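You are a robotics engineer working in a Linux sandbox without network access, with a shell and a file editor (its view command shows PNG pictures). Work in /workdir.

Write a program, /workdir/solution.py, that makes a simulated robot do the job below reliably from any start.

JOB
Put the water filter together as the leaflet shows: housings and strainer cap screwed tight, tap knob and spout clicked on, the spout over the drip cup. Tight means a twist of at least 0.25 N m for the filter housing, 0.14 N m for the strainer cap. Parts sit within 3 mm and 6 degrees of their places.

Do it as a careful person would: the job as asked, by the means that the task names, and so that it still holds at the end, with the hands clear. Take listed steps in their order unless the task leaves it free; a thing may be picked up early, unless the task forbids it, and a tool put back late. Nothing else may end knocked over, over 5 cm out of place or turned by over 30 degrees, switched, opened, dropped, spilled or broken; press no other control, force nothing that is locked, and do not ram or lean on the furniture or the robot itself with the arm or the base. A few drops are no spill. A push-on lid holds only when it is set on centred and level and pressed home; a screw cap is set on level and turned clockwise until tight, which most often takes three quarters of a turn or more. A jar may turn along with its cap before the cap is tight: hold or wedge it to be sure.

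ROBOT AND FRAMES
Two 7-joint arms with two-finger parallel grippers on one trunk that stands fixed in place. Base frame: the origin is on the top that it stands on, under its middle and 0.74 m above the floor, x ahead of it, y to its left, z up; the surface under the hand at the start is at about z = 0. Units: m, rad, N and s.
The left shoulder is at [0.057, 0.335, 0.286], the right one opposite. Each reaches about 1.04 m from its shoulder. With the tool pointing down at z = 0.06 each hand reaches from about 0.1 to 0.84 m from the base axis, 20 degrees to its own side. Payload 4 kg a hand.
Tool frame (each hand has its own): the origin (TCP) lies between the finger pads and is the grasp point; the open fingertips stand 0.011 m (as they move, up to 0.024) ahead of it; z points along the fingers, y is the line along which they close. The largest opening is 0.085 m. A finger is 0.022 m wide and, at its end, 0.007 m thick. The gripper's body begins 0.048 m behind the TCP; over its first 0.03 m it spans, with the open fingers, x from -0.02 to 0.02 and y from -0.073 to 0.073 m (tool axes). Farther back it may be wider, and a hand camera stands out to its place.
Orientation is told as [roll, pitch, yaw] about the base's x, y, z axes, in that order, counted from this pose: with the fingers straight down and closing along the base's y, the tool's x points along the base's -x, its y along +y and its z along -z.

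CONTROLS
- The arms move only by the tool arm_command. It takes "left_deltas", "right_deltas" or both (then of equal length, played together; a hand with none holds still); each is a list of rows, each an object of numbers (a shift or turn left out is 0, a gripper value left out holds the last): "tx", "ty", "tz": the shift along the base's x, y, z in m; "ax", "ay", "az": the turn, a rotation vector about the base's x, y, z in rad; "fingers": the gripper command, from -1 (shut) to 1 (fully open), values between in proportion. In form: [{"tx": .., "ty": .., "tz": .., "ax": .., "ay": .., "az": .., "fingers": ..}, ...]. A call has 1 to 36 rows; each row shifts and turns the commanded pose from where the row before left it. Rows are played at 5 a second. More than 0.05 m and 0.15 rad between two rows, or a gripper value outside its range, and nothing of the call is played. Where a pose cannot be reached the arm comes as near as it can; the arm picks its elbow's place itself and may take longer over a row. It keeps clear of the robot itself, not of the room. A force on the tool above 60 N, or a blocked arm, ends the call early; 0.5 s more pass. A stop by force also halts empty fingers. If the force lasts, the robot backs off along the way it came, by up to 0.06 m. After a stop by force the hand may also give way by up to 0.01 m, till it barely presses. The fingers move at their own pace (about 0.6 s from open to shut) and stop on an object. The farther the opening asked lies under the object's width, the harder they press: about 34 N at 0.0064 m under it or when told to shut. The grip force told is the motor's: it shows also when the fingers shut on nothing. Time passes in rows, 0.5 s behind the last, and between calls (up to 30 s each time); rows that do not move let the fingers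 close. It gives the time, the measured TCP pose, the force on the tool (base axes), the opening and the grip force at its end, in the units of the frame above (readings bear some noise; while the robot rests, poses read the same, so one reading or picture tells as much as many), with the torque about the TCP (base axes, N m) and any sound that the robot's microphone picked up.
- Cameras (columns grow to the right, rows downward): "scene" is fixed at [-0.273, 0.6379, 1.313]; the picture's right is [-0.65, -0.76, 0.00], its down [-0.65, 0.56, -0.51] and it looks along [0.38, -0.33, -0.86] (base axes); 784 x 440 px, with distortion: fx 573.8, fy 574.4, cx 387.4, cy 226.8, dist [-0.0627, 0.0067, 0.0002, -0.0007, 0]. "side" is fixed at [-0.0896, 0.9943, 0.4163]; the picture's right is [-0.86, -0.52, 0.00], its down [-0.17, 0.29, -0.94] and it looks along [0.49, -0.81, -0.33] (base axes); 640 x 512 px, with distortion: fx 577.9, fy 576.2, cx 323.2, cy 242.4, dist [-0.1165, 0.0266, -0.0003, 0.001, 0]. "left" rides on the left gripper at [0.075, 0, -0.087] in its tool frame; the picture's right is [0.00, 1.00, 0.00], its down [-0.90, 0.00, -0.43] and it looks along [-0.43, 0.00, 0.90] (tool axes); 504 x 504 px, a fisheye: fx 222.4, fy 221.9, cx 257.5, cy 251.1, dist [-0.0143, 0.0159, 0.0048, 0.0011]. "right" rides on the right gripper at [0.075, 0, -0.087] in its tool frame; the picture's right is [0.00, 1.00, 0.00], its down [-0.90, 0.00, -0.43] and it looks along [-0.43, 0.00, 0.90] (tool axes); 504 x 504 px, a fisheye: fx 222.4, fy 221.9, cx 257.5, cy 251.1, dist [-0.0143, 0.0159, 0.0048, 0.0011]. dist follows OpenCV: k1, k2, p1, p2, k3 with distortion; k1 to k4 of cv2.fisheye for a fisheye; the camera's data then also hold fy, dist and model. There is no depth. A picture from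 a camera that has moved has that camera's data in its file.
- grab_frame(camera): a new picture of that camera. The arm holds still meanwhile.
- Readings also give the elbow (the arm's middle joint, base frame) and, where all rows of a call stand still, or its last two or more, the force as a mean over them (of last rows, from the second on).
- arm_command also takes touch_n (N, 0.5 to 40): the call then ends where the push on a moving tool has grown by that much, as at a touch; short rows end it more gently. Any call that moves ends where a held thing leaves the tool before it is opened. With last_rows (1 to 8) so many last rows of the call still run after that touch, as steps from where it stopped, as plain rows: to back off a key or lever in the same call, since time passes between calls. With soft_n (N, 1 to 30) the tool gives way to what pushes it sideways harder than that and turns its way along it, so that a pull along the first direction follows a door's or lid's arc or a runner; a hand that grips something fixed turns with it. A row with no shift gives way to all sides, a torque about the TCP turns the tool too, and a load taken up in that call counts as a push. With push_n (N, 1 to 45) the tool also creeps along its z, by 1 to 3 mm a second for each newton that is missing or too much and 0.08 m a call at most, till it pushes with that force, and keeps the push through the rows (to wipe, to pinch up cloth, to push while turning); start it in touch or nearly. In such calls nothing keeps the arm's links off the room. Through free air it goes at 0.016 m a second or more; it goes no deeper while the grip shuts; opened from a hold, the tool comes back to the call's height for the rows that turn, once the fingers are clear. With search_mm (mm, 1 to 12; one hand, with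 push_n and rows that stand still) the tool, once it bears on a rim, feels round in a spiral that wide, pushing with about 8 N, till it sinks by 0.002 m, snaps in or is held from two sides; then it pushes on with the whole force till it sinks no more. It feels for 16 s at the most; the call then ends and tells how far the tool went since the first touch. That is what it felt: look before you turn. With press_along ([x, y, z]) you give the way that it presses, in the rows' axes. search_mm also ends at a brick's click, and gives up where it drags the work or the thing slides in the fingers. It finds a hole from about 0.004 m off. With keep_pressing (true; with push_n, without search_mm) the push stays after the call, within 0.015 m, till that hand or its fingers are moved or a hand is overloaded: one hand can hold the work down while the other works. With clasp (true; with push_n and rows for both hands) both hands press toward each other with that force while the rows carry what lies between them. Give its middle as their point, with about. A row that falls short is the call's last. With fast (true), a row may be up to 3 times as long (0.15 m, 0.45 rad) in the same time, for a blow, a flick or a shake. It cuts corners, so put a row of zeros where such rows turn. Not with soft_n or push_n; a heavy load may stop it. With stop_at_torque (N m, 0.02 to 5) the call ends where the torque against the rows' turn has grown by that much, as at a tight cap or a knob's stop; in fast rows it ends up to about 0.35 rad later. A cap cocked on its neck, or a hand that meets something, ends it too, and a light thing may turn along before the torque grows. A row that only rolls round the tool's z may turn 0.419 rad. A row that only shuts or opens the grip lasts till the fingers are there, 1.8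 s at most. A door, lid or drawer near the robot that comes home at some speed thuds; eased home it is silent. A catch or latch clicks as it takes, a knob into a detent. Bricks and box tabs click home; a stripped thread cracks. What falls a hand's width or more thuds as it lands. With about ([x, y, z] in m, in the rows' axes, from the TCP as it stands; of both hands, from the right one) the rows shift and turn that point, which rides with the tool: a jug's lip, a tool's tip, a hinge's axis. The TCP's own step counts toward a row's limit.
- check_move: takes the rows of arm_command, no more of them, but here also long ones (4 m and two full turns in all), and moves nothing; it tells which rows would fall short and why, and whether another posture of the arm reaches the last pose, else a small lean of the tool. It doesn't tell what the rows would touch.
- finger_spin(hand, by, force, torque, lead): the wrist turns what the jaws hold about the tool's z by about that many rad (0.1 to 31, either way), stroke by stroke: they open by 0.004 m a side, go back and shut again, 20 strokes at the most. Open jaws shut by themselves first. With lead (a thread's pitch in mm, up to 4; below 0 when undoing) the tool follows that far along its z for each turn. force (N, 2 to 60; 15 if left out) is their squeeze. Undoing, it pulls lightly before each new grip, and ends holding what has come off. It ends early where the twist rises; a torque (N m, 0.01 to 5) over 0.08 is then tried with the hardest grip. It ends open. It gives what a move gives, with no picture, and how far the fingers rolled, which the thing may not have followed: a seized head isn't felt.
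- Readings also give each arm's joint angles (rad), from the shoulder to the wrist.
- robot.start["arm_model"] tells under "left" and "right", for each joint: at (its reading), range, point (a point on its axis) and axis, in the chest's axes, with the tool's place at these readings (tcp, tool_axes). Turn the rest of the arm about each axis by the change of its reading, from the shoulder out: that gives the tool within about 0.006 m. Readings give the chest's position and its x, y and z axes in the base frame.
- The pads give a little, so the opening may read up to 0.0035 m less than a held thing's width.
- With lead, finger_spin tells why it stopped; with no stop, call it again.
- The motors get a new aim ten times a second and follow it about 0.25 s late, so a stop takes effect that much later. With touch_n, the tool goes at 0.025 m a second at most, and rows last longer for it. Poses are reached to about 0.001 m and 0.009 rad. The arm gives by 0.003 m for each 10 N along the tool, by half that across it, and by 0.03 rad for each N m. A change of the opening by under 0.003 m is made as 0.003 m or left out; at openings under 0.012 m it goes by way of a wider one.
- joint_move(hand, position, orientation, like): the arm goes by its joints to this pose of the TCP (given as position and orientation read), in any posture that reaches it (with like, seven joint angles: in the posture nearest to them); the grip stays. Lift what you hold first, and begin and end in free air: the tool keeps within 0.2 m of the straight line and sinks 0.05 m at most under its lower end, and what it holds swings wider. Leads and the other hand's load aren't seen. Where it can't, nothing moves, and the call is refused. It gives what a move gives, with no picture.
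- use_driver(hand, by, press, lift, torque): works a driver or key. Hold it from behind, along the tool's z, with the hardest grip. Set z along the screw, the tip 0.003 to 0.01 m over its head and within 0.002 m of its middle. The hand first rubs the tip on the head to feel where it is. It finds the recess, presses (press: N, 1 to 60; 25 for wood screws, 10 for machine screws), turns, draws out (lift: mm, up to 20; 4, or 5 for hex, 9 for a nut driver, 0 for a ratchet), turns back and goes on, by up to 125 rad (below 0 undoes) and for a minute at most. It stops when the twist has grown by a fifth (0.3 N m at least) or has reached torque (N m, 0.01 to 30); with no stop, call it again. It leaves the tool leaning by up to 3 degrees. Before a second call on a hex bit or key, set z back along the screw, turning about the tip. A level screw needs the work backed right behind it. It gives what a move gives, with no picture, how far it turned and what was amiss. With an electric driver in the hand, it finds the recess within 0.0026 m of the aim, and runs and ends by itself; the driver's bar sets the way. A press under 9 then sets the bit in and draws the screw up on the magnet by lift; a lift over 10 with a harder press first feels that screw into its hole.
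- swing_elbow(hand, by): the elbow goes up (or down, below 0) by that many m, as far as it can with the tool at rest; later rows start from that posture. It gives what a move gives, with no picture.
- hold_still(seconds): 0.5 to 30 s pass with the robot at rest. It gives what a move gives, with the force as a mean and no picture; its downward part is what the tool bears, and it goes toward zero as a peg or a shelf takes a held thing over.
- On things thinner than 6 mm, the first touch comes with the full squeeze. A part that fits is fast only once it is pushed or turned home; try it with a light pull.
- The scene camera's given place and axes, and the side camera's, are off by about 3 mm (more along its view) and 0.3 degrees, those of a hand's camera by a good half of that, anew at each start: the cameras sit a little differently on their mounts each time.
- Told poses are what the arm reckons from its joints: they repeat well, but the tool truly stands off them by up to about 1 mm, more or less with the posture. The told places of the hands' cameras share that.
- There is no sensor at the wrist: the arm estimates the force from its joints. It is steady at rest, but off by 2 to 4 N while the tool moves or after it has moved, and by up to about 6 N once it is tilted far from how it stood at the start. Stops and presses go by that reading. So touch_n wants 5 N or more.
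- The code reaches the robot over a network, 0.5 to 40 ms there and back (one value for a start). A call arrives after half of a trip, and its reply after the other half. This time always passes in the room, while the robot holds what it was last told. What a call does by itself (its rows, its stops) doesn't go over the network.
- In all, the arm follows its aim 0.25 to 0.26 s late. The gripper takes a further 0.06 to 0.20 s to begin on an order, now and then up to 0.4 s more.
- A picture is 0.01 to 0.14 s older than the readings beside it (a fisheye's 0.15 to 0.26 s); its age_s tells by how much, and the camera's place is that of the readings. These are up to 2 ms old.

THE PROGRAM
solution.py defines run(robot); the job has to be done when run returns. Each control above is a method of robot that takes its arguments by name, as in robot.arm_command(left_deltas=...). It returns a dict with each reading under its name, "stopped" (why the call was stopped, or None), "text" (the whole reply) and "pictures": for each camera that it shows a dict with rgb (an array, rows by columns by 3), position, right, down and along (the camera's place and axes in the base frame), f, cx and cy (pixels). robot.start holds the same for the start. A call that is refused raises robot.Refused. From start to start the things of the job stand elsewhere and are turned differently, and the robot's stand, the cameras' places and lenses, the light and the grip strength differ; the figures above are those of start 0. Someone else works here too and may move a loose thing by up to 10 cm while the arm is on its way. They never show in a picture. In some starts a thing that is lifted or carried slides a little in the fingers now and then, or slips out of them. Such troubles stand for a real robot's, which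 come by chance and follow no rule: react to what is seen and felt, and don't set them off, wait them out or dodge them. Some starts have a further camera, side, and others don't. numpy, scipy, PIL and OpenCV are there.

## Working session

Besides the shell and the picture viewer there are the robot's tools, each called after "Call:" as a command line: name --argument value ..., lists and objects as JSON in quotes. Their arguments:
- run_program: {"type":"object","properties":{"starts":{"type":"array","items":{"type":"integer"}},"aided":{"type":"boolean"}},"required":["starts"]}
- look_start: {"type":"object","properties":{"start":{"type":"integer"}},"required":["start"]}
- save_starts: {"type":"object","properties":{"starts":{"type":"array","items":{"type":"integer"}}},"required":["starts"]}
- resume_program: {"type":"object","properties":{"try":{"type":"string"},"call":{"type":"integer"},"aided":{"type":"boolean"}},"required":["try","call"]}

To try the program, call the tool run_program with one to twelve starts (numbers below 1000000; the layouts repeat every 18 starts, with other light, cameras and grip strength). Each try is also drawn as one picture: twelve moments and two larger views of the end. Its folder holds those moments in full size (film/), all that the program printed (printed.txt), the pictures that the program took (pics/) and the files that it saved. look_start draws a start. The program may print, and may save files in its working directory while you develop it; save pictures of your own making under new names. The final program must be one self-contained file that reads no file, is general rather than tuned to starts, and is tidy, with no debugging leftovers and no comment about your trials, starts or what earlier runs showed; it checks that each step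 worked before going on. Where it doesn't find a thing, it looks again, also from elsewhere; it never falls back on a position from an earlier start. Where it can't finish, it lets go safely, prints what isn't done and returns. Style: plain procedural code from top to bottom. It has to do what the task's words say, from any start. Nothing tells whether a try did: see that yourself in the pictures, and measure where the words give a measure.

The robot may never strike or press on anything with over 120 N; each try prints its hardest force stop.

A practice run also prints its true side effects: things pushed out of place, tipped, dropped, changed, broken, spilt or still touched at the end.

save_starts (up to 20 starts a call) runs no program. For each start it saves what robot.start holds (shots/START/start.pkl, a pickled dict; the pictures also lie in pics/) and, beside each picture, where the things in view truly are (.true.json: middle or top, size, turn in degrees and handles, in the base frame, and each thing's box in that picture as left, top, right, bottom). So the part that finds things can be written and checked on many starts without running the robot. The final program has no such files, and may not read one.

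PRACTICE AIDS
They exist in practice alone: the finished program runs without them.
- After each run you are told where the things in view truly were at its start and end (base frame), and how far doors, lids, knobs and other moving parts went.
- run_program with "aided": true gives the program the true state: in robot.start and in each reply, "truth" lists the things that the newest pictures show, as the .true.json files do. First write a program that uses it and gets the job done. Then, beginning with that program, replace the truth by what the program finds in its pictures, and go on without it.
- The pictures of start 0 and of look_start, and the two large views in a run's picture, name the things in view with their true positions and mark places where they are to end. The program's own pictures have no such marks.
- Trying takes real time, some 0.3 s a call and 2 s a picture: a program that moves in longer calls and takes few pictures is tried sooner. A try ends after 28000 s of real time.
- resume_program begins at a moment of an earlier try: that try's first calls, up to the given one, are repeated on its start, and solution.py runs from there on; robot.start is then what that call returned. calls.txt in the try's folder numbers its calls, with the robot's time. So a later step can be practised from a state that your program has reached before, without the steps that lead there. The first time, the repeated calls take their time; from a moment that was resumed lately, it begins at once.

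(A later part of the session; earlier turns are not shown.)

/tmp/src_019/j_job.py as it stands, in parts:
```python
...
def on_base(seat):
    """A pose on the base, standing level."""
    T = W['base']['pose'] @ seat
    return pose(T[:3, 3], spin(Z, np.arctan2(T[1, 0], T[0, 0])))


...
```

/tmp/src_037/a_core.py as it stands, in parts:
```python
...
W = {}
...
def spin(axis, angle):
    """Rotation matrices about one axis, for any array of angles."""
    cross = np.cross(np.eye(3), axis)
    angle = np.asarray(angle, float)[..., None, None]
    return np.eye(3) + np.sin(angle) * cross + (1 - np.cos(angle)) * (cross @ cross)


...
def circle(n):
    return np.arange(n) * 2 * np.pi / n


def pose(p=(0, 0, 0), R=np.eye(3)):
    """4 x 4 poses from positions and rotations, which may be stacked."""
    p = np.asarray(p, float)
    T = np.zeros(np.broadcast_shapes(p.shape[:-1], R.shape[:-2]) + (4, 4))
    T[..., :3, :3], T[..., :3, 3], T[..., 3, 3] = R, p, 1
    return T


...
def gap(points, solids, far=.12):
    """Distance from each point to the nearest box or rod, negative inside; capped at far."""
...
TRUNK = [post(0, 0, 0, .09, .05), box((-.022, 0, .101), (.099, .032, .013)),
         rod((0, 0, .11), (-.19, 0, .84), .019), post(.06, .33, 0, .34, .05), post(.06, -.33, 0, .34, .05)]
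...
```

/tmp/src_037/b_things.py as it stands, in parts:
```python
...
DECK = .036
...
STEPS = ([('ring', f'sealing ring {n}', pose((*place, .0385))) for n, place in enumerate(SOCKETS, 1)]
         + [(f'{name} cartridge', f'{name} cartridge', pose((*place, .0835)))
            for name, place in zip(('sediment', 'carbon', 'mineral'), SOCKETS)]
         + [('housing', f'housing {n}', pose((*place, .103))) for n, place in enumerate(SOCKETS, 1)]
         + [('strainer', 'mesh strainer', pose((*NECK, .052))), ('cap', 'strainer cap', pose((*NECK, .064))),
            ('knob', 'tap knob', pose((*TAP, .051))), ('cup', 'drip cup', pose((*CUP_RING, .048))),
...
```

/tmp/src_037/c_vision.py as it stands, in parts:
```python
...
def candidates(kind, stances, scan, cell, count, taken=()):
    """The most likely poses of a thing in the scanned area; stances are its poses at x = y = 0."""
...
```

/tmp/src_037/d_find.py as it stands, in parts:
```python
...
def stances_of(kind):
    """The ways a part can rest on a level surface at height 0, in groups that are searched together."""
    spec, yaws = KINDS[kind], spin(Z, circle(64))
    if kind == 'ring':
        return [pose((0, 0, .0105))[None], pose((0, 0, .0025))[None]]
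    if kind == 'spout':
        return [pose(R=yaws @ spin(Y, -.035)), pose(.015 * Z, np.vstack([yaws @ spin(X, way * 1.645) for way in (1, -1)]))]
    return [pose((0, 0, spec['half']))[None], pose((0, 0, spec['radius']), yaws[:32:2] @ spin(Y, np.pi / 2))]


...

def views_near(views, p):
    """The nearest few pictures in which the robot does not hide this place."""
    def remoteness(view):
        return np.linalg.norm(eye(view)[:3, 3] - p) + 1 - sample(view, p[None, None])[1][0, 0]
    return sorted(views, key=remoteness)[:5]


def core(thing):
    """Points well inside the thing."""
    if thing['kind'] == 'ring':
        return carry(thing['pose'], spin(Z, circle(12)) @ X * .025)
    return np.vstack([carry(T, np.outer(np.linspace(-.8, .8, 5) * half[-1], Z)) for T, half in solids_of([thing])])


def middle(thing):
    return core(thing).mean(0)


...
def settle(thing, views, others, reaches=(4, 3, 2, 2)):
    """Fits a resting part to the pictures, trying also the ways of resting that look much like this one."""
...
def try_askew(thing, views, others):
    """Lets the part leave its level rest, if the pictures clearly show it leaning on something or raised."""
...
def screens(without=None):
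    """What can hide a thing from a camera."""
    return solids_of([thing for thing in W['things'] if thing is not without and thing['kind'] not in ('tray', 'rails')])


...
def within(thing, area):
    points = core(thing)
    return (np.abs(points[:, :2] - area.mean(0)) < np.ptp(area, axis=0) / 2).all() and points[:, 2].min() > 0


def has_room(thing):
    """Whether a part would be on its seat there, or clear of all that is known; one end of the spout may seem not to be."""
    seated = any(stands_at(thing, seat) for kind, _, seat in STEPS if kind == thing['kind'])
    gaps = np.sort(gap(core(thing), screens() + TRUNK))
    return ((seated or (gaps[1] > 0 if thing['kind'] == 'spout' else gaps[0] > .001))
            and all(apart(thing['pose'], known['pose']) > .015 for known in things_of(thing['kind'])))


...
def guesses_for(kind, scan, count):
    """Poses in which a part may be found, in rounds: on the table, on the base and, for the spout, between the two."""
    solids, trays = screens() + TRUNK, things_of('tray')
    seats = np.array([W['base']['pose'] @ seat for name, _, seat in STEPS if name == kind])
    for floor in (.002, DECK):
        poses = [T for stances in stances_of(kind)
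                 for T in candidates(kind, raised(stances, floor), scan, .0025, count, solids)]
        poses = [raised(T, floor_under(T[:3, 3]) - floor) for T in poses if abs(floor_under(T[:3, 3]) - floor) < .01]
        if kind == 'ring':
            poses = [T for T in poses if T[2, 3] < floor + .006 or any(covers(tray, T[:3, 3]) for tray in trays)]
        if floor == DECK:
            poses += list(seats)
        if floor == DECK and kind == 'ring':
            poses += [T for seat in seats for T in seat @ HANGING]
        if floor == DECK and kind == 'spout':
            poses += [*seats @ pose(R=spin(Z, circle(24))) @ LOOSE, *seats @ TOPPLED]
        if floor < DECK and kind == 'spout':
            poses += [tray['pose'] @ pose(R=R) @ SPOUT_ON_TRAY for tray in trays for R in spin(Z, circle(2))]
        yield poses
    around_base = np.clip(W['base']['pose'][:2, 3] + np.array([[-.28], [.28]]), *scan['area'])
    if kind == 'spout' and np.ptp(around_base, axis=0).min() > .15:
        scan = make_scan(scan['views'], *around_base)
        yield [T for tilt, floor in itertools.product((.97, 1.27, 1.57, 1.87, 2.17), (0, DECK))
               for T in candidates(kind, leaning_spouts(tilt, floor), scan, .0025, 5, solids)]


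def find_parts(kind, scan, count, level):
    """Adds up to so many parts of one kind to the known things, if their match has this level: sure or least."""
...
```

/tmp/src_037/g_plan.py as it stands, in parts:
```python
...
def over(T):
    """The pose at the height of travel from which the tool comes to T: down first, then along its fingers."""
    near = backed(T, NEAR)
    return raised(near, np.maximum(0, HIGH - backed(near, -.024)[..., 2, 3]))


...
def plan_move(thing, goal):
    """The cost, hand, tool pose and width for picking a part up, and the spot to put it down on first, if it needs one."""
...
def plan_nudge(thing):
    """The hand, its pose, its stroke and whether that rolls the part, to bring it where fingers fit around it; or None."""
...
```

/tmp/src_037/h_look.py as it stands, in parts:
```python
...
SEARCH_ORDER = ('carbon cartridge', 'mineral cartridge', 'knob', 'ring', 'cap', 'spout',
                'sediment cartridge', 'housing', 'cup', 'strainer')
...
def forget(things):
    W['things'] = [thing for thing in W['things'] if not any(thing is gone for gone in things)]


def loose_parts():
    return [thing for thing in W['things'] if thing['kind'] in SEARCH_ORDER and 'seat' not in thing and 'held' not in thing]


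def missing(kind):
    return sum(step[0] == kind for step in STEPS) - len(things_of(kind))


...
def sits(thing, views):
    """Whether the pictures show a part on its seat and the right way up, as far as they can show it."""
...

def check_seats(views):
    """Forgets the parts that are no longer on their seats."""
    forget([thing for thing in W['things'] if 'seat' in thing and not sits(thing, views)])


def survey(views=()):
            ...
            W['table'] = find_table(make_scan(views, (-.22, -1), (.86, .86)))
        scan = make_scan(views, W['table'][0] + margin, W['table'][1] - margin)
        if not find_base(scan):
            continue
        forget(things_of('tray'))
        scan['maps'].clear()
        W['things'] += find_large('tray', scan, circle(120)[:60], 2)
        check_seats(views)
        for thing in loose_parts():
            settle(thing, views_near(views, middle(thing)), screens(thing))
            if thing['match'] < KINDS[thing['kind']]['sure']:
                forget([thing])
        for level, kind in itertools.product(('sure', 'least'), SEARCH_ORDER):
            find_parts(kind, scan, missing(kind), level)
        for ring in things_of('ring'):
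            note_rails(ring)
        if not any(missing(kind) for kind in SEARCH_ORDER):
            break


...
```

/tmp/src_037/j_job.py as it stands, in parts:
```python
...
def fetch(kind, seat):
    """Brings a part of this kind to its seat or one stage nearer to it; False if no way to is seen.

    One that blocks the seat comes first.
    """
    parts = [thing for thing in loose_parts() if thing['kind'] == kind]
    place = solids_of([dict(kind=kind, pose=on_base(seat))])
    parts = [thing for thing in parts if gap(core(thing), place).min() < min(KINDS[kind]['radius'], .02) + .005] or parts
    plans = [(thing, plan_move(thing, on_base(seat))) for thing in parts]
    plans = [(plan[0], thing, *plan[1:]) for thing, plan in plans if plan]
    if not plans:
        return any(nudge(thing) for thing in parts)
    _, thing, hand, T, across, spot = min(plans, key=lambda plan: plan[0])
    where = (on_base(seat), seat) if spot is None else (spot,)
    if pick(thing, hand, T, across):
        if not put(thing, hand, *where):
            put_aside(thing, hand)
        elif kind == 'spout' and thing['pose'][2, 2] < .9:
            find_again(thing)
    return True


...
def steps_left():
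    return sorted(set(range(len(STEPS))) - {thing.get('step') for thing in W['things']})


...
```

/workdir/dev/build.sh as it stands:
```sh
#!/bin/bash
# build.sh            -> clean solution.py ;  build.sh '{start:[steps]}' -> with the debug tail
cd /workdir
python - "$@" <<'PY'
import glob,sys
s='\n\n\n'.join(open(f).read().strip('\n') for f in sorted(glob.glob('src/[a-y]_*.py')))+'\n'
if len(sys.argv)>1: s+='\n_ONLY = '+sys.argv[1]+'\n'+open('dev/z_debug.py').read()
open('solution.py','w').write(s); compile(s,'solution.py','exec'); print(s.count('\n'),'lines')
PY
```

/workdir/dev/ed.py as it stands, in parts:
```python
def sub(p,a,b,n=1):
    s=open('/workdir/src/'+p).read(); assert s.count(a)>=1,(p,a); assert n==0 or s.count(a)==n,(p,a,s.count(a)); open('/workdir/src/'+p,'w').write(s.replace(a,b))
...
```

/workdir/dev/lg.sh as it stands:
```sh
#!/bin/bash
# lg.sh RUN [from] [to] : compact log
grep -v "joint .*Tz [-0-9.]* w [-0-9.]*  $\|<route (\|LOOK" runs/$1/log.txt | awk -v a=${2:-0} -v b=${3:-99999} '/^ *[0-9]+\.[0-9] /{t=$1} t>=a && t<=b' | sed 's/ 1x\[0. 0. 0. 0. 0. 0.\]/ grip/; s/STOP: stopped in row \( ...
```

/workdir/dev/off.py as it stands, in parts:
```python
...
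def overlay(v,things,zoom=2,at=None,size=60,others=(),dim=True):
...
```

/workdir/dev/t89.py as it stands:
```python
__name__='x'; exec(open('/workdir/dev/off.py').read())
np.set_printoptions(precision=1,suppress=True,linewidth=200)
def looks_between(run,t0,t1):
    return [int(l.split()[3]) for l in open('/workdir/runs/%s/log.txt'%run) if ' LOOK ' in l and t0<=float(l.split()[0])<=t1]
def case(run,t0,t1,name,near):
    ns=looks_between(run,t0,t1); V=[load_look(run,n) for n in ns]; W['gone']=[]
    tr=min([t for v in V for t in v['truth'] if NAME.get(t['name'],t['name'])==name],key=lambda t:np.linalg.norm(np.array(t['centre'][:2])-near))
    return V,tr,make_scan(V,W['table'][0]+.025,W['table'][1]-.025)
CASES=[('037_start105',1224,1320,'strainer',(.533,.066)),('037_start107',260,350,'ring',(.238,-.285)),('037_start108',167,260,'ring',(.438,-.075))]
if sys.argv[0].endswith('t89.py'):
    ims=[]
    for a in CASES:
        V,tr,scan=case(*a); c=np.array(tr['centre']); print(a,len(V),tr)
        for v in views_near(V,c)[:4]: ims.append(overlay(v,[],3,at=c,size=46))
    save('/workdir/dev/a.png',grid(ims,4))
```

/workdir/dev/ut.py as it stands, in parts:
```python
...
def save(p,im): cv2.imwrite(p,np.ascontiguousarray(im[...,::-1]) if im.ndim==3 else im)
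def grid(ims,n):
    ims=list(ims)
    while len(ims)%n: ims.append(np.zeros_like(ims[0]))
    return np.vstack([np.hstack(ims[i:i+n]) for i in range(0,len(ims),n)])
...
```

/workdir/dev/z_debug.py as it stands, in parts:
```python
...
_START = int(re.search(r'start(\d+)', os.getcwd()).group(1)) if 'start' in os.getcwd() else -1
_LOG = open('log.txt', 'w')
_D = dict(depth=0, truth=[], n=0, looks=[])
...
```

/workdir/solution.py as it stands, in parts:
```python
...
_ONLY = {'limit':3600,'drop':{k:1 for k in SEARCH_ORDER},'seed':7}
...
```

```bash
cd /workdir; grep -n "FORCED\|<plan_move\|>put \|<put \|<find_parts (spou\|<pick\|>find_again\|>survey\|nudge" runs/037_start112/log.txt | awk '$2>1900' | sed 's/  */ /g' | cut -d: -f2- | cut -c1-200 | tail -70
```

```text
1482.1 >put stra left <[235.7 -52.1 51.8] 0deg> <[-120. -50. 52.] 0deg>
1487.4 FORCED DROP look strainer
1491.1 <put False 
1511.6 >survey (view,view,view)
1595.0 <plan_move (0.5085,left,<[ 161.2 -121.2 33.8] 0deg>,0.036,None) 
1622.9 <pick True 
1622.9 >put cap left <[235.7 -52.4 64. ] 0deg> <[-120. -50. 64.] 0deg>
1624.8 FORCED DROP swing cap
1627.4 <put False 
1648.2 >survey (view,view,view)
1711.8 <plan_move (0.5624,left,<[179.4 -98.5 33.9] 0deg>,0.036,None) 
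1734.3 >find_again cap
1765.3 >survey (view,view,view)
1899.9 <pick False [cpu 15.5]
1899.9 >survey
1970.2 <plan_move (0.3121,left,<[180.4 -98. 33.9] 0deg>,0.036,None) 
2002.3 <pick True 
2002.3 >put cap left <[234.1 -51.9 64. ] 0deg> <[-120. -50. 64.] 0deg>
2019.8 <put True 
2144.7 <plan_move (3.481,right,<[ 269.4 -507.3 34.2] 20deg>,0.032,None) 
2170.0 <pick True 
2170.0 >put knob right <[ 238. -212. 50.2] 0deg> <[ 40. -50. 51.] 0deg>
2171.3 FORCED DROP swing knob
2174.4 <put False 
2197.4 >survey (view,view,view)
2268.3 <plan_move (2.928,right,<[ 248.2 -514.7 35.1] 10deg>,0.032,<[500. 105. 11.] 0deg>) [cpu 2.4]
2300.0 <pick True 
2300.0 >put knob right <[500. 105. 11.] 0deg>
2325.3 <put True 
2325.3 <plan_move (1.295,left,<[502.1 104.6 31.2] 10deg>,0.032,None) 
2351.0 <pick True 
2351.0 >put knob left <[ 239.7 -211.6 51.1] 0deg> <[ 40. -50. 51.] 0deg>
2383.8 <put True 
2384.9 <plan_move (2.357,right,<[ 557.4 -565.6 34.9] 30deg>,0.048,None) 
2414.9 <pick True 
2414.9 >put cup right <[ 253.4 -301.3 48. ] 0deg> <[130. -38. 48.] 0deg>
2416.6 FORCED DROP swing cup
2419.2 <put False 
2441.6 >survey (view,view,view)
2506.6 <plan_move (2.688,right,<[ 488.9 -458.4 35. ] 30deg>,0.048,None) 
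2537.0 <pick True 
2537.0 >put cup right <[ 254.5 -301.4 47.9] 0deg> <[130. -38. 48.] 0deg>
2555.2 <put True 
2556.2 <plan_move (0.3041,right,<[ 363.7 -604.8 118.6] 2deg>,0.01,None) [cpu 2.1]
2574.0 <pick True 
2574.0 >put spou right <[ 334.2 -299.6 37.2] 0deg> <[130. 42. 37.5] 0deg>
2577.4 FORCED DROP look spout
2581.1 <put False 
2605.1 >survey (view,view,view)
2668.8 <find_parts (spou) spou@[412. -60. 106.] err [157.2 268.5 70. ] tilt 55.7/121 m0.37 [cpu 29.3]
2668.8 <plan_move (11.84,left,<[400.8 -60.3 167.1] 11deg>,0.022,<[115.2 -8.2 142.7] 56deg>) [cpu 9.1]
2718.5 >find_again spou
2746.1 >survey (view,view,view)
2833.4 <find_parts (spou) spou@[ 258. -328. 41.] err [2.8 1.4 4.9] tilt 56.0/121 m0.43 [cpu 30.3]
2833.4 <pick False [cpu 49.5]
2833.4 <plan_move (7.294,right,<[ 278.3 -371. 43.8] 25deg>,0.01,<[90.9 -0.8 79.6] 56deg>) [cpu 8.7]
2890.2 <pick True 
2890.2 >put spou right <[90.9 -0.8 79.6] 56deg>
2913.6 <put True 
2913.6 >find_again spou
2932.5 <find_parts (spou) spou@[ 94. -63. 10.] err [-2.6 4.1 -0.4] tilt 86.1/94 m0.40 [cpu 1.5]
2932.5 <plan_move (6.124,left,<[137.3 -49.7 28.6] 4deg>,0.01,<[562.2 45.9 15.8] 86deg>) [cpu 8.3]
2971.2 <pick True 
2971.2 >put spou left <[562.2 45.9 15.8] 86deg>
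3012.5 <put True [cpu 1.1]
3012.5 >find_again spou
3021.4 >survey ()
3145.3 >survey
3325.5 >survey
3505.8 >survey
```

```bash
cd /workdir; dev/lg.sh 037_start112 3000 3030 | tail -20; python dev/t81.py 037_start112:3012:3145; grep -A22 "<survey" runs/037_start112/log.txt | tail -23 | grep "leaf\|tray\|base\|table"
```

```text
3021.4 <route None 
3021.4 <route None 
3021.4 <route None 
3021.4 <route None 
3021.4 <route None 
3021.4 >survey ()
3022.8 #1520 l grip -> [316.6 328.9 650.7] F [ 2.2 -1.4 -1.8] Tz 0.27 w 0.0 
3022.8 <route None 
3022.8 <route None 
3022.8 <route None 
3022.8 <route None 
3022.8 <route None 
3022.8 <route None 
3022.8 <route None 
3022.8 <route None 
3022.8 <route None 
3022.8 <route None 
3022.8 <route None 
3022.8 <route None 
3024.8 #1521 r grip -> [493.4 -45.4 237.2] F [ 2.3 2.2 -1.9] Tz 0.29 w 0.0 
037_start112:3012:3145 15 {'name': 'spout', 'centre': [0.527, 0.122, 0.01], 'size': [0.022, 0.097, 0.136], 'yaw': -36.0, 'tilt': 94, 'foot_top_z': [-0.007, 0.026]} [-145. -865.  670.  430.]
          leaf@[ 421.1 -206.8    0.1] tilt 0 m0.52
          base@[ 288. -170.   29.] err [-0.2  1.6 -0.1] tilt 0.0/0 yaw -88.1/-88.0 m0.70
          tray@[281.8 178.   -0.4] tilt 0 m0.55
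          tray@[ 269.1 -551.9   -0.2] tilt 0 m0.54
 table [-145. -865.  670.  430.] [cpu 132.0]
```

View /workdir/dev/a.png

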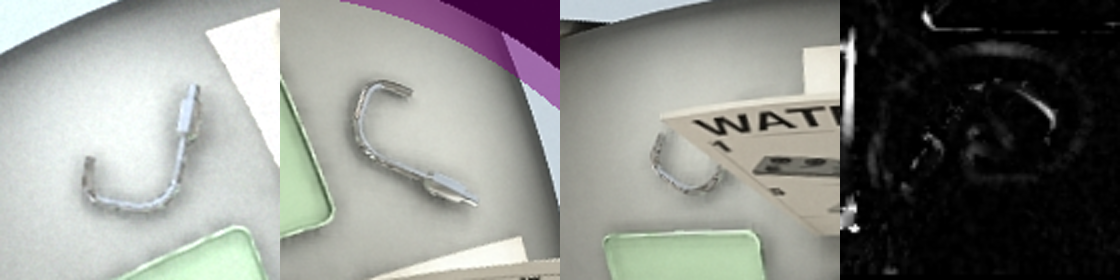

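```bash
cd /workdir; awk '/^ *[0-9]+\.[0-9] /{t=$1} t>=2995 && t<=3022' runs/037_start112/log.txt | sed 's/  */ /g' | cut -c1-220 | uniq -c | head -50; cat src/e_move.py
```

```text
      1 2995.4 #1507 LOOK 302 l
      1 2995.4 <follow_load True spou@[532. 116. 162.] err [ 4.1 -4.5 0.5] tilt 84.5/95 m0.24 
      1 2996.7 #1508 arm_c l 1x[ 0.5 0.2 -0.5 1. 1.3 0.1] -> [489.4 103.9 181. ] F [ 3.1 -1.7 -0.2] Tz 0.04 w 9.9 
      1 3002.3 #1509 arm_c l 25x[ 0.1 0.4 -122.3 0.2 0. 0. ] {'touch_n': 7} -> [489.1 104.2 58.3] F [ 2.4 -2.9 0.5] Tz 0.34 w 9.9 
      1 3003.3 #1511 LOOK 303 l
      1 3004.1 #1512 arm_c l 1x[ 0.5 0.1 0.6 0. -0.1 0.1] -> [489.8 105. 58.9] F [ 2.1 -3.5 -0.1] Tz 0.40 w 9.9 
      1 3004.1 >set_down left <[489.5 104.3 30.7] 2deg> 0.016 0.016 False
      1 3005.8 #1513 arm_c l 6x[ -0.3 -0.7 -22.2 -0.1 0.3 -0.5] {'touch_n': 7} -> [489.1 103.7 36. ] F [ 1.4 -3.9 1.1] Tz 0.09 w 9.9 
      1 3007.8 #1514 arm_c l 11x[ 0.4 0.6 -21.3 0.1 -0.1 0.1] {'touch_n': 6} -> [489.5 103.5 28.1] F [ 2.1 -3.1 -1.1] Tz 0.07 w 9.9 STOP: stopped in row 8 (left hand): the force on the tool changed by as much as was asked; the c
      1 3007.8 <set_down True 
      1 3009.0 #1515 arm_c l 1x[0. 0. 0. 0. 0. 0.] -> [489.2 104.3 27.9] F [ 1.3 -2.9 -0.9] Tz 0.12 w 33.9 
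      1 3010.3 #1516 arm_c l 4x[-0.6 0.3 20. 0. 0. 0. ] {'touch_n': 12} -> [488.6 104.8 49. ] F [ 2. -1.8 -1.1] Tz 0.20 w 33.9 
      1 3011.2 #1517 arm_c l 1x[-0.8 0.3 28.9 0.1 0.1 0. ] -> [488.4 104.4 78. ] F [ 1.1 -1.8 -0.5] Tz 0.16 w 33.6 
      1 3012.5 #1518 arm_c l 4x[-0.6 0.7 96. 0.1 0.1 0. ] -> [486.7 105.9 173.4] F [-0.3 -4. 0.7] Tz 0.24 w 33.6 
      1 3012.5 <put True [cpu 1.1]
      1 3012.5 >find_again spou
      1 3012.5 <route None 
      1 3012.5 <route ([ 0. -0.2 0. 1. 0. 1.9 0. ]) 
      1 3021.4 #1519 joint l -> [316.4 328.9 650.8] F [ 2.1 -1.6 -1.8] Tz 0.29 w 33.6 
      5 3021.4 <route None 
      1 3021.4 >survey ()


# ---------------------------------------------------------------- moving

PARK = np.array([0, -.25, 0, 1, 0, 1.9, 0])
# Hands and loads travel at this height or above, well clear of any loose part.
HIGH = .15
# The last look at a part is taken from this far back along the fingers.
NEAR = .05


def call(control, **arguments):
    """Works one of the robot's controls, keeps its readings and tells whether it ran to its end."""
    W['now'] = getattr(W['robot'], control)(**arguments)
    W['clicked'] |= any(sound in str(W['now'].get('heard')) for sound in ('snap', 'click'))
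    return not W['now']['stopped']


def other(hand):
    return HANDS[hand == 'left']


def joints(hand):
    return np.array(W['now'][hand + '_joint angles'])


def width(hand):
    return W['now'][hand + '_gripper_width']


def tool(hand):
    R = Rotation.from_euler('xyz', W['now'][hand + '_orientation']).as_matrix()
    return pose(W['now'][hand + '_position'], R @ DOWN)


def play(hand, rows, **options):
    return all(call('arm_command', **{hand + '_deltas': rows[i:i + 36]}, **options) for i in range(0, len(rows), 36))


def fingers(opening):
    return [{'fingers': float(np.clip(2 * opening / OPEN - 1, -1, 1))}]


def rows_of(shift, twist, step):
    count = max(1, int(np.ceil(np.linalg.norm(shift) / step)), int(np.ceil(np.linalg.norm(twist) / .141)))
    return [dict(zip(('tx', 'ty', 'tz', 'ax', 'ay', 'az'), (np.r_[shift, twist] / count).tolist()))] * count


def line(hand, T, step=.03, told=None, **options):
    """Goes straight to the pose; told is the pose last commanded, for when a load has bent the arm away from it."""
    here = tool(hand) if told is None else told
    return play(hand, rows_of(T[:3, 3] - here[:3, 3], turn_between(here[:3, :3], T[:3, :3]), step), **options)


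def feel(hand, T, step=.005, force=7, near=.002):
    """Goes straight toward the pose until something is touched, and gives how far it stays short."""
    left = apart(tool(hand), T)
    for _ in range(4):
        arrived = line(hand, T, step, touch_n=force)
        before, left = left, apart(tool(hand), T)
        if arrived or left < near or before - left < .001:
            break
    return left


def arm_solids(hand, q):
    T, elbow = forward(hand, q)
    wrist = backed(T, WRIST)[:3, 3]
    return [rod(W['arm'][hand]['shoulder'], elbow, .065), rod(elbow, wrist, .06), rod(wrist, backed(T, -.025)[:3, 3], .1)]


def walls():
    """The walls to the right of the table and ahead of it."""
    (_, right), (front, _) = W['table']
    return [box((0, right - .505, 0), (2, .5, 2)), box((front + .512, 0, 0), (.5, 2, 2))]


def room(without=None):
    """All that stands still: the trunk, the things, the walls, the table and whatever may lie beyond its left edge."""
    things = [thing for thing in W['things'] if thing is not without]
    arches = [(t['pose'] @ ARCH[0], ARCH[1]) for t in things if t['kind'] == 'spout' and t['pose'][2, 2] > .9]
    return (TRUNK + solids_of(things) + arches + walls()
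            + [box((0, 0, -.5), (2, 2, .5)), box((0, W['table'][1, 1] + .53, 0), (2, .5, .1))])


def clearance(hand, q, balls, solids):
    centres, radii = robot_balls(hand, q, balls)
    return gap(centres, solids, .085) - radii


def load(hand):
    return next((thing for thing in W['things'] if 'held' in thing and hand == W['hand']), None)


def load_balls(hand):
    """Balls, in the tool frame, that cover the part in this hand."""
    held = [dict(load(hand), pose=load(hand)['held'])] if load(hand) else []
    return [np.c_[carry(T, np.outer(np.linspace(-1, 1, 6) * max(half[1] - half[0] / 2, 0), Z)), [half[0]] * 6]
            for T, half in solids_of(held)]


def effort_of(hand, way):
    """How long a way through these joint angles takes; a load is better not carried higher than need be."""
    return (np.abs(np.diff(way, axis=0)).max(1) + .3).sum() + (6 * forward(hand, way)[0][:, 2, 3].max() if load(hand) else 0)


def route(hand, goal):
    """The quickest clear way to these joint angles, as a list of joint angles, or None."""
    start, shoulder = joints(hand), W['arm'][hand]['shoulder']
    balls = np.vstack([finger_balls(max(width(hand), 0)), hand_balls(max(width(hand), 0)), *load_balls(hand)])
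    tallest = .115 if things_of('leaflet') else .28
    solids = room(load(hand)) + arm_solids(other(hand), joints(other(hand))) + [box((0, 0, 0), (2, 2, tallest))]
    ends = np.array([start, goal])
    end_poses, end_room = forward(hand, ends)[0], clearance(hand, ends, balls, solids).min(1)
    stops = []
    for q, T in zip(ends, end_poses):
        out = (backed(T, WRIST)[:3, 3] - shoulder) * (1, 1, 0)
        lifts = [up * Z + pull * (.42 * unit(out) - out) for up, pull in ((.07, 0), (.16, 0), (.12, .6), (.26, 1))]
        above, slack = inverse(hand, shifted(np.array([T] * len(lifts)), np.array(lifts)))
        above[:, 6] = q[6]
        stops.append([None, *above[slack > .03]])
    hubs = [None] + [np.r_[pan, lean, 0, bend, 0, np.pi - lean - bend, (start[6] + goal[6]) / 2]
                     for pan in (start[0], (start[0] + goal[0]) / 2, goal[0], 0)
                     for lean, bend in ((.2, 1.8), (.2, 1.5), (-.1, 1.5))]
    ways = [[q for q in (start, *via, goal) if q is not None] for via in itertools.product(stops[0], hubs, stops[1])]
    known, best, least = {}, None, .012
    for way in sorted(ways, key=lambda way: effort_of(hand, np.array(way))):
        lack = 0
        for a, b in zip(way, way[1:]):
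            key = a.tobytes(), b.tobytes()
            if key not in known and lack < least:
                q = np.linspace(a, b, 4 + int(np.abs(b - a)[:6].max() / .04 + abs(b - a)[6] / .15))
                wanted = (end_room - .3 * np.abs(end_room) + .2 * apart(forward(hand, q)[0][:, None], end_poses)).min(1)
                known[key] = (np.minimum(wanted, .02) - clearance(hand, q, balls, solids).min(1)).max()
            lack = max(lack, known.get(key, 0))
        if lack <= 0:
            return way[1:]
        if lack < least:
            best, least = way[1:], lack
    return best


def swing(hand, goal, halvings=3):
    """Goes by the joints, in pieces so short that the tool neither sinks nor strays on them and the robot accepts them."""
    q = np.linspace(joints(hand), goal, 9)
    path = forward(hand, q)[0]
    places = path[:, :3, 3]
    if places[::8, 2].min() - places[:, 2].min() < .03 and np.linalg.norm(places[4] - places[::8].mean(0)) < .12:
        try:
            return call('joint_move', hand=hand, position=places[-1].tolist(), like=goal.tolist(),
                        orientation=Rotation.from_matrix(path[-1, :3, :3] @ DOWN).as_euler('xyz').tolist())
        except W['robot'].Refused:
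            if not halvings:
                raise
            halvings -= 1
    return swing(hand, q[4], halvings) and swing(hand, goal, halvings)


def travel_by_joints(hand, goal):
    if np.abs(goal - joints(hand)).max() < .08 and apart(forward(hand, goal)[0], tool(hand)) < .002:
        return True
    for _ in range(2):
        way = route(hand, goal)
        try:
            return way is not None and all(swing(hand, q) for q in way)
        except W['robot'].Refused:
            # A load close to the robot's body has to be drawn clear of it first.
            if tool(hand)[0, 3] > .3 or not line(hand, shifted(tool(hand), (.06, 0, .04))):
                break
    return False


def park(hand):
    return np.abs(joints(hand) - PARK).max() < .2 or travel_by_joints(hand, PARK)


def make_way(hand):
    """Parks the other arm, and this one before it if it is in the way of that."""
    return park(other(hand)) or (park(hand) and park(other(hand)))


def travel(hand, T):
    """Brings the tool to a pose high over the table, with the other arm out of the way."""
    goal, slack = inverse(hand, T)
    return slack > 0 and make_way(hand) and travel_by_joints(hand, goal)


def look(hand):
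    call('hold_still', seconds=.5)
    return make_view(W['robot'].grab_frame(camera=hand)['pictures'][hand], hand, W['now'])
```

```bash
cd /workdir; python - <<'E'
exec(open('/workdir/dev/ed.py').read())
sub('h_look.py','''    """Forgets the parts that are no longer on their seats."""
    forget([thing for thing in W['things'] if 'seat' in thing and not sits(thing, views)])
''','''    """Forgets the parts that are no longer on their seats, and tells whether all still are."""
    unseated = [thing for thing in W['things'] if 'seat' in thing and not sits(thing, views)]
    forget(unseated)
    return not unseated


def find_missing(scan):
    for level, kind in itertools.product(('sure', 'least'), SEARCH_ORDER):
        find_parts(kind, scan, missing(kind), level)
''')
sub('h_look.py','''        check_seats(views)
        for thing in loose_parts():''','''        for thing in loose_parts():''')
sub('h_look.py','''        for level, kind in itertools.product(('sure', 'least'), SEARCH_ORDER):
            find_parts(kind, scan, missing(kind), level)
        for ring in''','''        find_missing(scan)
        # The seats are checked only now, since a housing or cap that fell onto one hides what sits there.
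        if not check_seats(views):
            find_missing(scan)
        for ring in''')
sub('j_job.py',"""        elif kind == 'spout' and thing['pose'][2, 2] < .9:
""","""        elif kind == 'spout' and np.abs(thing['pose'][2, 1:3]).max() < .98:
            # It was let down neither upright nor flat, so it has fallen over.
""")
sub('d_find.py','''def views_near(''','''def leaning_rings(tilt, floor):
    return pose((floor + .003 + .025 * np.sin(tilt)) * Z, spin(Z, circle(16)) @ spin(X, tilt))


def views_near(''')
sub('d_find.py','''on the table, on the base and, for the spout, between the two."""''','''on the table, on the base and, for rings and the spout, leaning."""''')
sub('d_find.py','''    around_base = np.clip(''','''    if kind == 'ring':
        yield [T for tilt, floor in itertools.product((.35, .7, 1.04), (0, DECK))
               for T in candidates(kind, leaning_rings(tilt, floor), scan, .0025, count // 3)]
    around_base = np.clip(''')
E
cat > dev/t90.py <<'E'
import sys; sys.argv=['x']; exec(open('/workdir/dev/t89.py').read())
ims=[]
for a in CASES[1:]:
    V,tr,scan=case(*a); c=np.array(tr['centre']); print(a,len(V),tr, missing('ring'))
    t0=time.time()
    for r,poses in enumerate(guesses_for('ring',scan,10)):
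        d=[np.linalg.norm(T[:3,3]-c) for T in poses]
        for k in np.argsort(d)[:3]:
            if d[k]>.03: continue
            th=dict(kind='ring',pose=poses[k]); vs=views_near(V,middle(th)); oth=screens()+TRUNK; settle(th,vs,oth); m=th['match']; try_askew(th,vs,oth)
            print(' round',r,'rank',k,'d %.0f'%(1000*d[k]),'m %.2f -> %.2f'%(m,th['match']),'err',(th['pose'][:3,3]-c)*1000,'tilt %.0f'%np.degrees(np.arccos(abs(th['pose'][2,2]))),within(th,scan['area']),has_room(th),np.sort(gap(core(th),screens()+TRUNK))[:3]*1000)
    f=find_parts('ring',scan,1,'sure'); print('found',[(t['pose'][:3,3]*1000,t['match']) for t in f],'%.1f s'%(time.time()-t0))
    if f:
        step=steps_left()[0]; p=plan_move(f[0],on_base(STEPS[step][2])); print(step,p and (p[0],p[1],p[2][:3,3],p[2][2,2],p[4]))
        if not p: print(plan_nudge(f[0]))
        ims+=[overlay(v,f,3,at=c,size=46) for v in views_near(V,c)[:4]]
if ims: save('/workdir/dev/a.png',grid(ims,4))
E
python dev/t90.py
```

```text
('037_start107', 260, 350, 'ring', (0.238, -0.285)) 15 {'name': 'sealing ring', 'centre': [0.238, -0.285, 0.051], 'size': [0.055, 0.055, 0.005], 'yaw': -123.0, 'tilt': 17, 'foot_top_z': [0.038, 0.065]} 1
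 round 1 rank 0 d 14 m 0.37 -> 0.72 err [-0.1 -0.   1. ] tilt 18 True True [3.  3.6 3.7]
 round 2 rank 3 d 3 m 0.63 -> 0.71 err [-0.1 -0.   1.1] tilt 18 True True [3.1 3.6 3.6]
 round 2 rank 9 d 5 m 0.59 -> 0.73 err [-0.1 -0.   1.1] tilt 18 True True [3.1 3.8 3.9]
 round 2 rank 15 d 14 m 0.45 -> 0.45 err [ 2.7  9.3 11.9] tilt 59 True True [1.7 1.8 4.8]
found [(array([ 237.9, -285. ,   52.1]), np.float64(0.7270494927428139))] 6.2 s
2 (np.float64(0.6351375067444194), 'left', array([ 0.2, -0.3,  0.1]), np.float64(-0.9534684663974444), None)
('037_start108', 167, 260, 'ring', (0.438, -0.075)) 15 {'name': 'sealing ring', 'centre': [0.438, -0.075, 0.026], 'size': [0.055, 0.055, 0.005], 'yaw': 80.0, 'tilt': 63, 'foot_top_z': [-0.002, 0.053]} 1
 round 2 rank 12 d 2 m 0.78 -> 0.78 err [-1.1  0.3 -1. ] tilt 62 True True [1.9 2.7 3.6]
 round 2 rank 8 d 12 m 0.41 -> 0.74 err [-1.1  0.3 -0.8] tilt 63 True True [1.8 3.6 4.1]
 round 2 rank 2 d 17 m 0.46 -> 0.46 err [ -8.1   3.  -14.4] tilt 20 True False [-7.3 -4.8 -4.2]
found [(array([436.9, -74.7,  25. ]), np.float64(0.7801690141370752))] 6.3 s
0 (np.float64(5.797124322048736), 'right', array([ 0.4, -0.1,  0.1]), np.float64(-0.79989128761345), None)
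```

```bash
cd /workdir; python - <<'E'
s=open('dev/z_debug.py').read()
if "'per'" not in s:
    s=s.replace("_LOG = open(","_ONLY.update(_ONLY.get('per', {}).get(_START, {}))\n_LOG = open(",1); open('dev/z_debug.py','w').write(s)
E
dev/build.sh "{'limit':1000,'seed':7,'steps':[0,1,2],'drop':{'ring':3},'per':{107:{'drop':{'ring':1}},108:{'drop':{'ring':1}},109:{'limit':1800,'steps':list(range(9)),'drop':{k:1 for k in SEARCH_ORDER}},111:{'limit':1800,'steps':list(range(11)),'drop':{k:1 for k in SEARCH_ORDER}}}}"; rm -rf /tmp/src_038; cp -r src /tmp/src_038; du -sh runs; df -h /workdir | tail -1
```

```text
2172 lines
14G	runs
/dev/vda        252G   16G   66G  20% /
```

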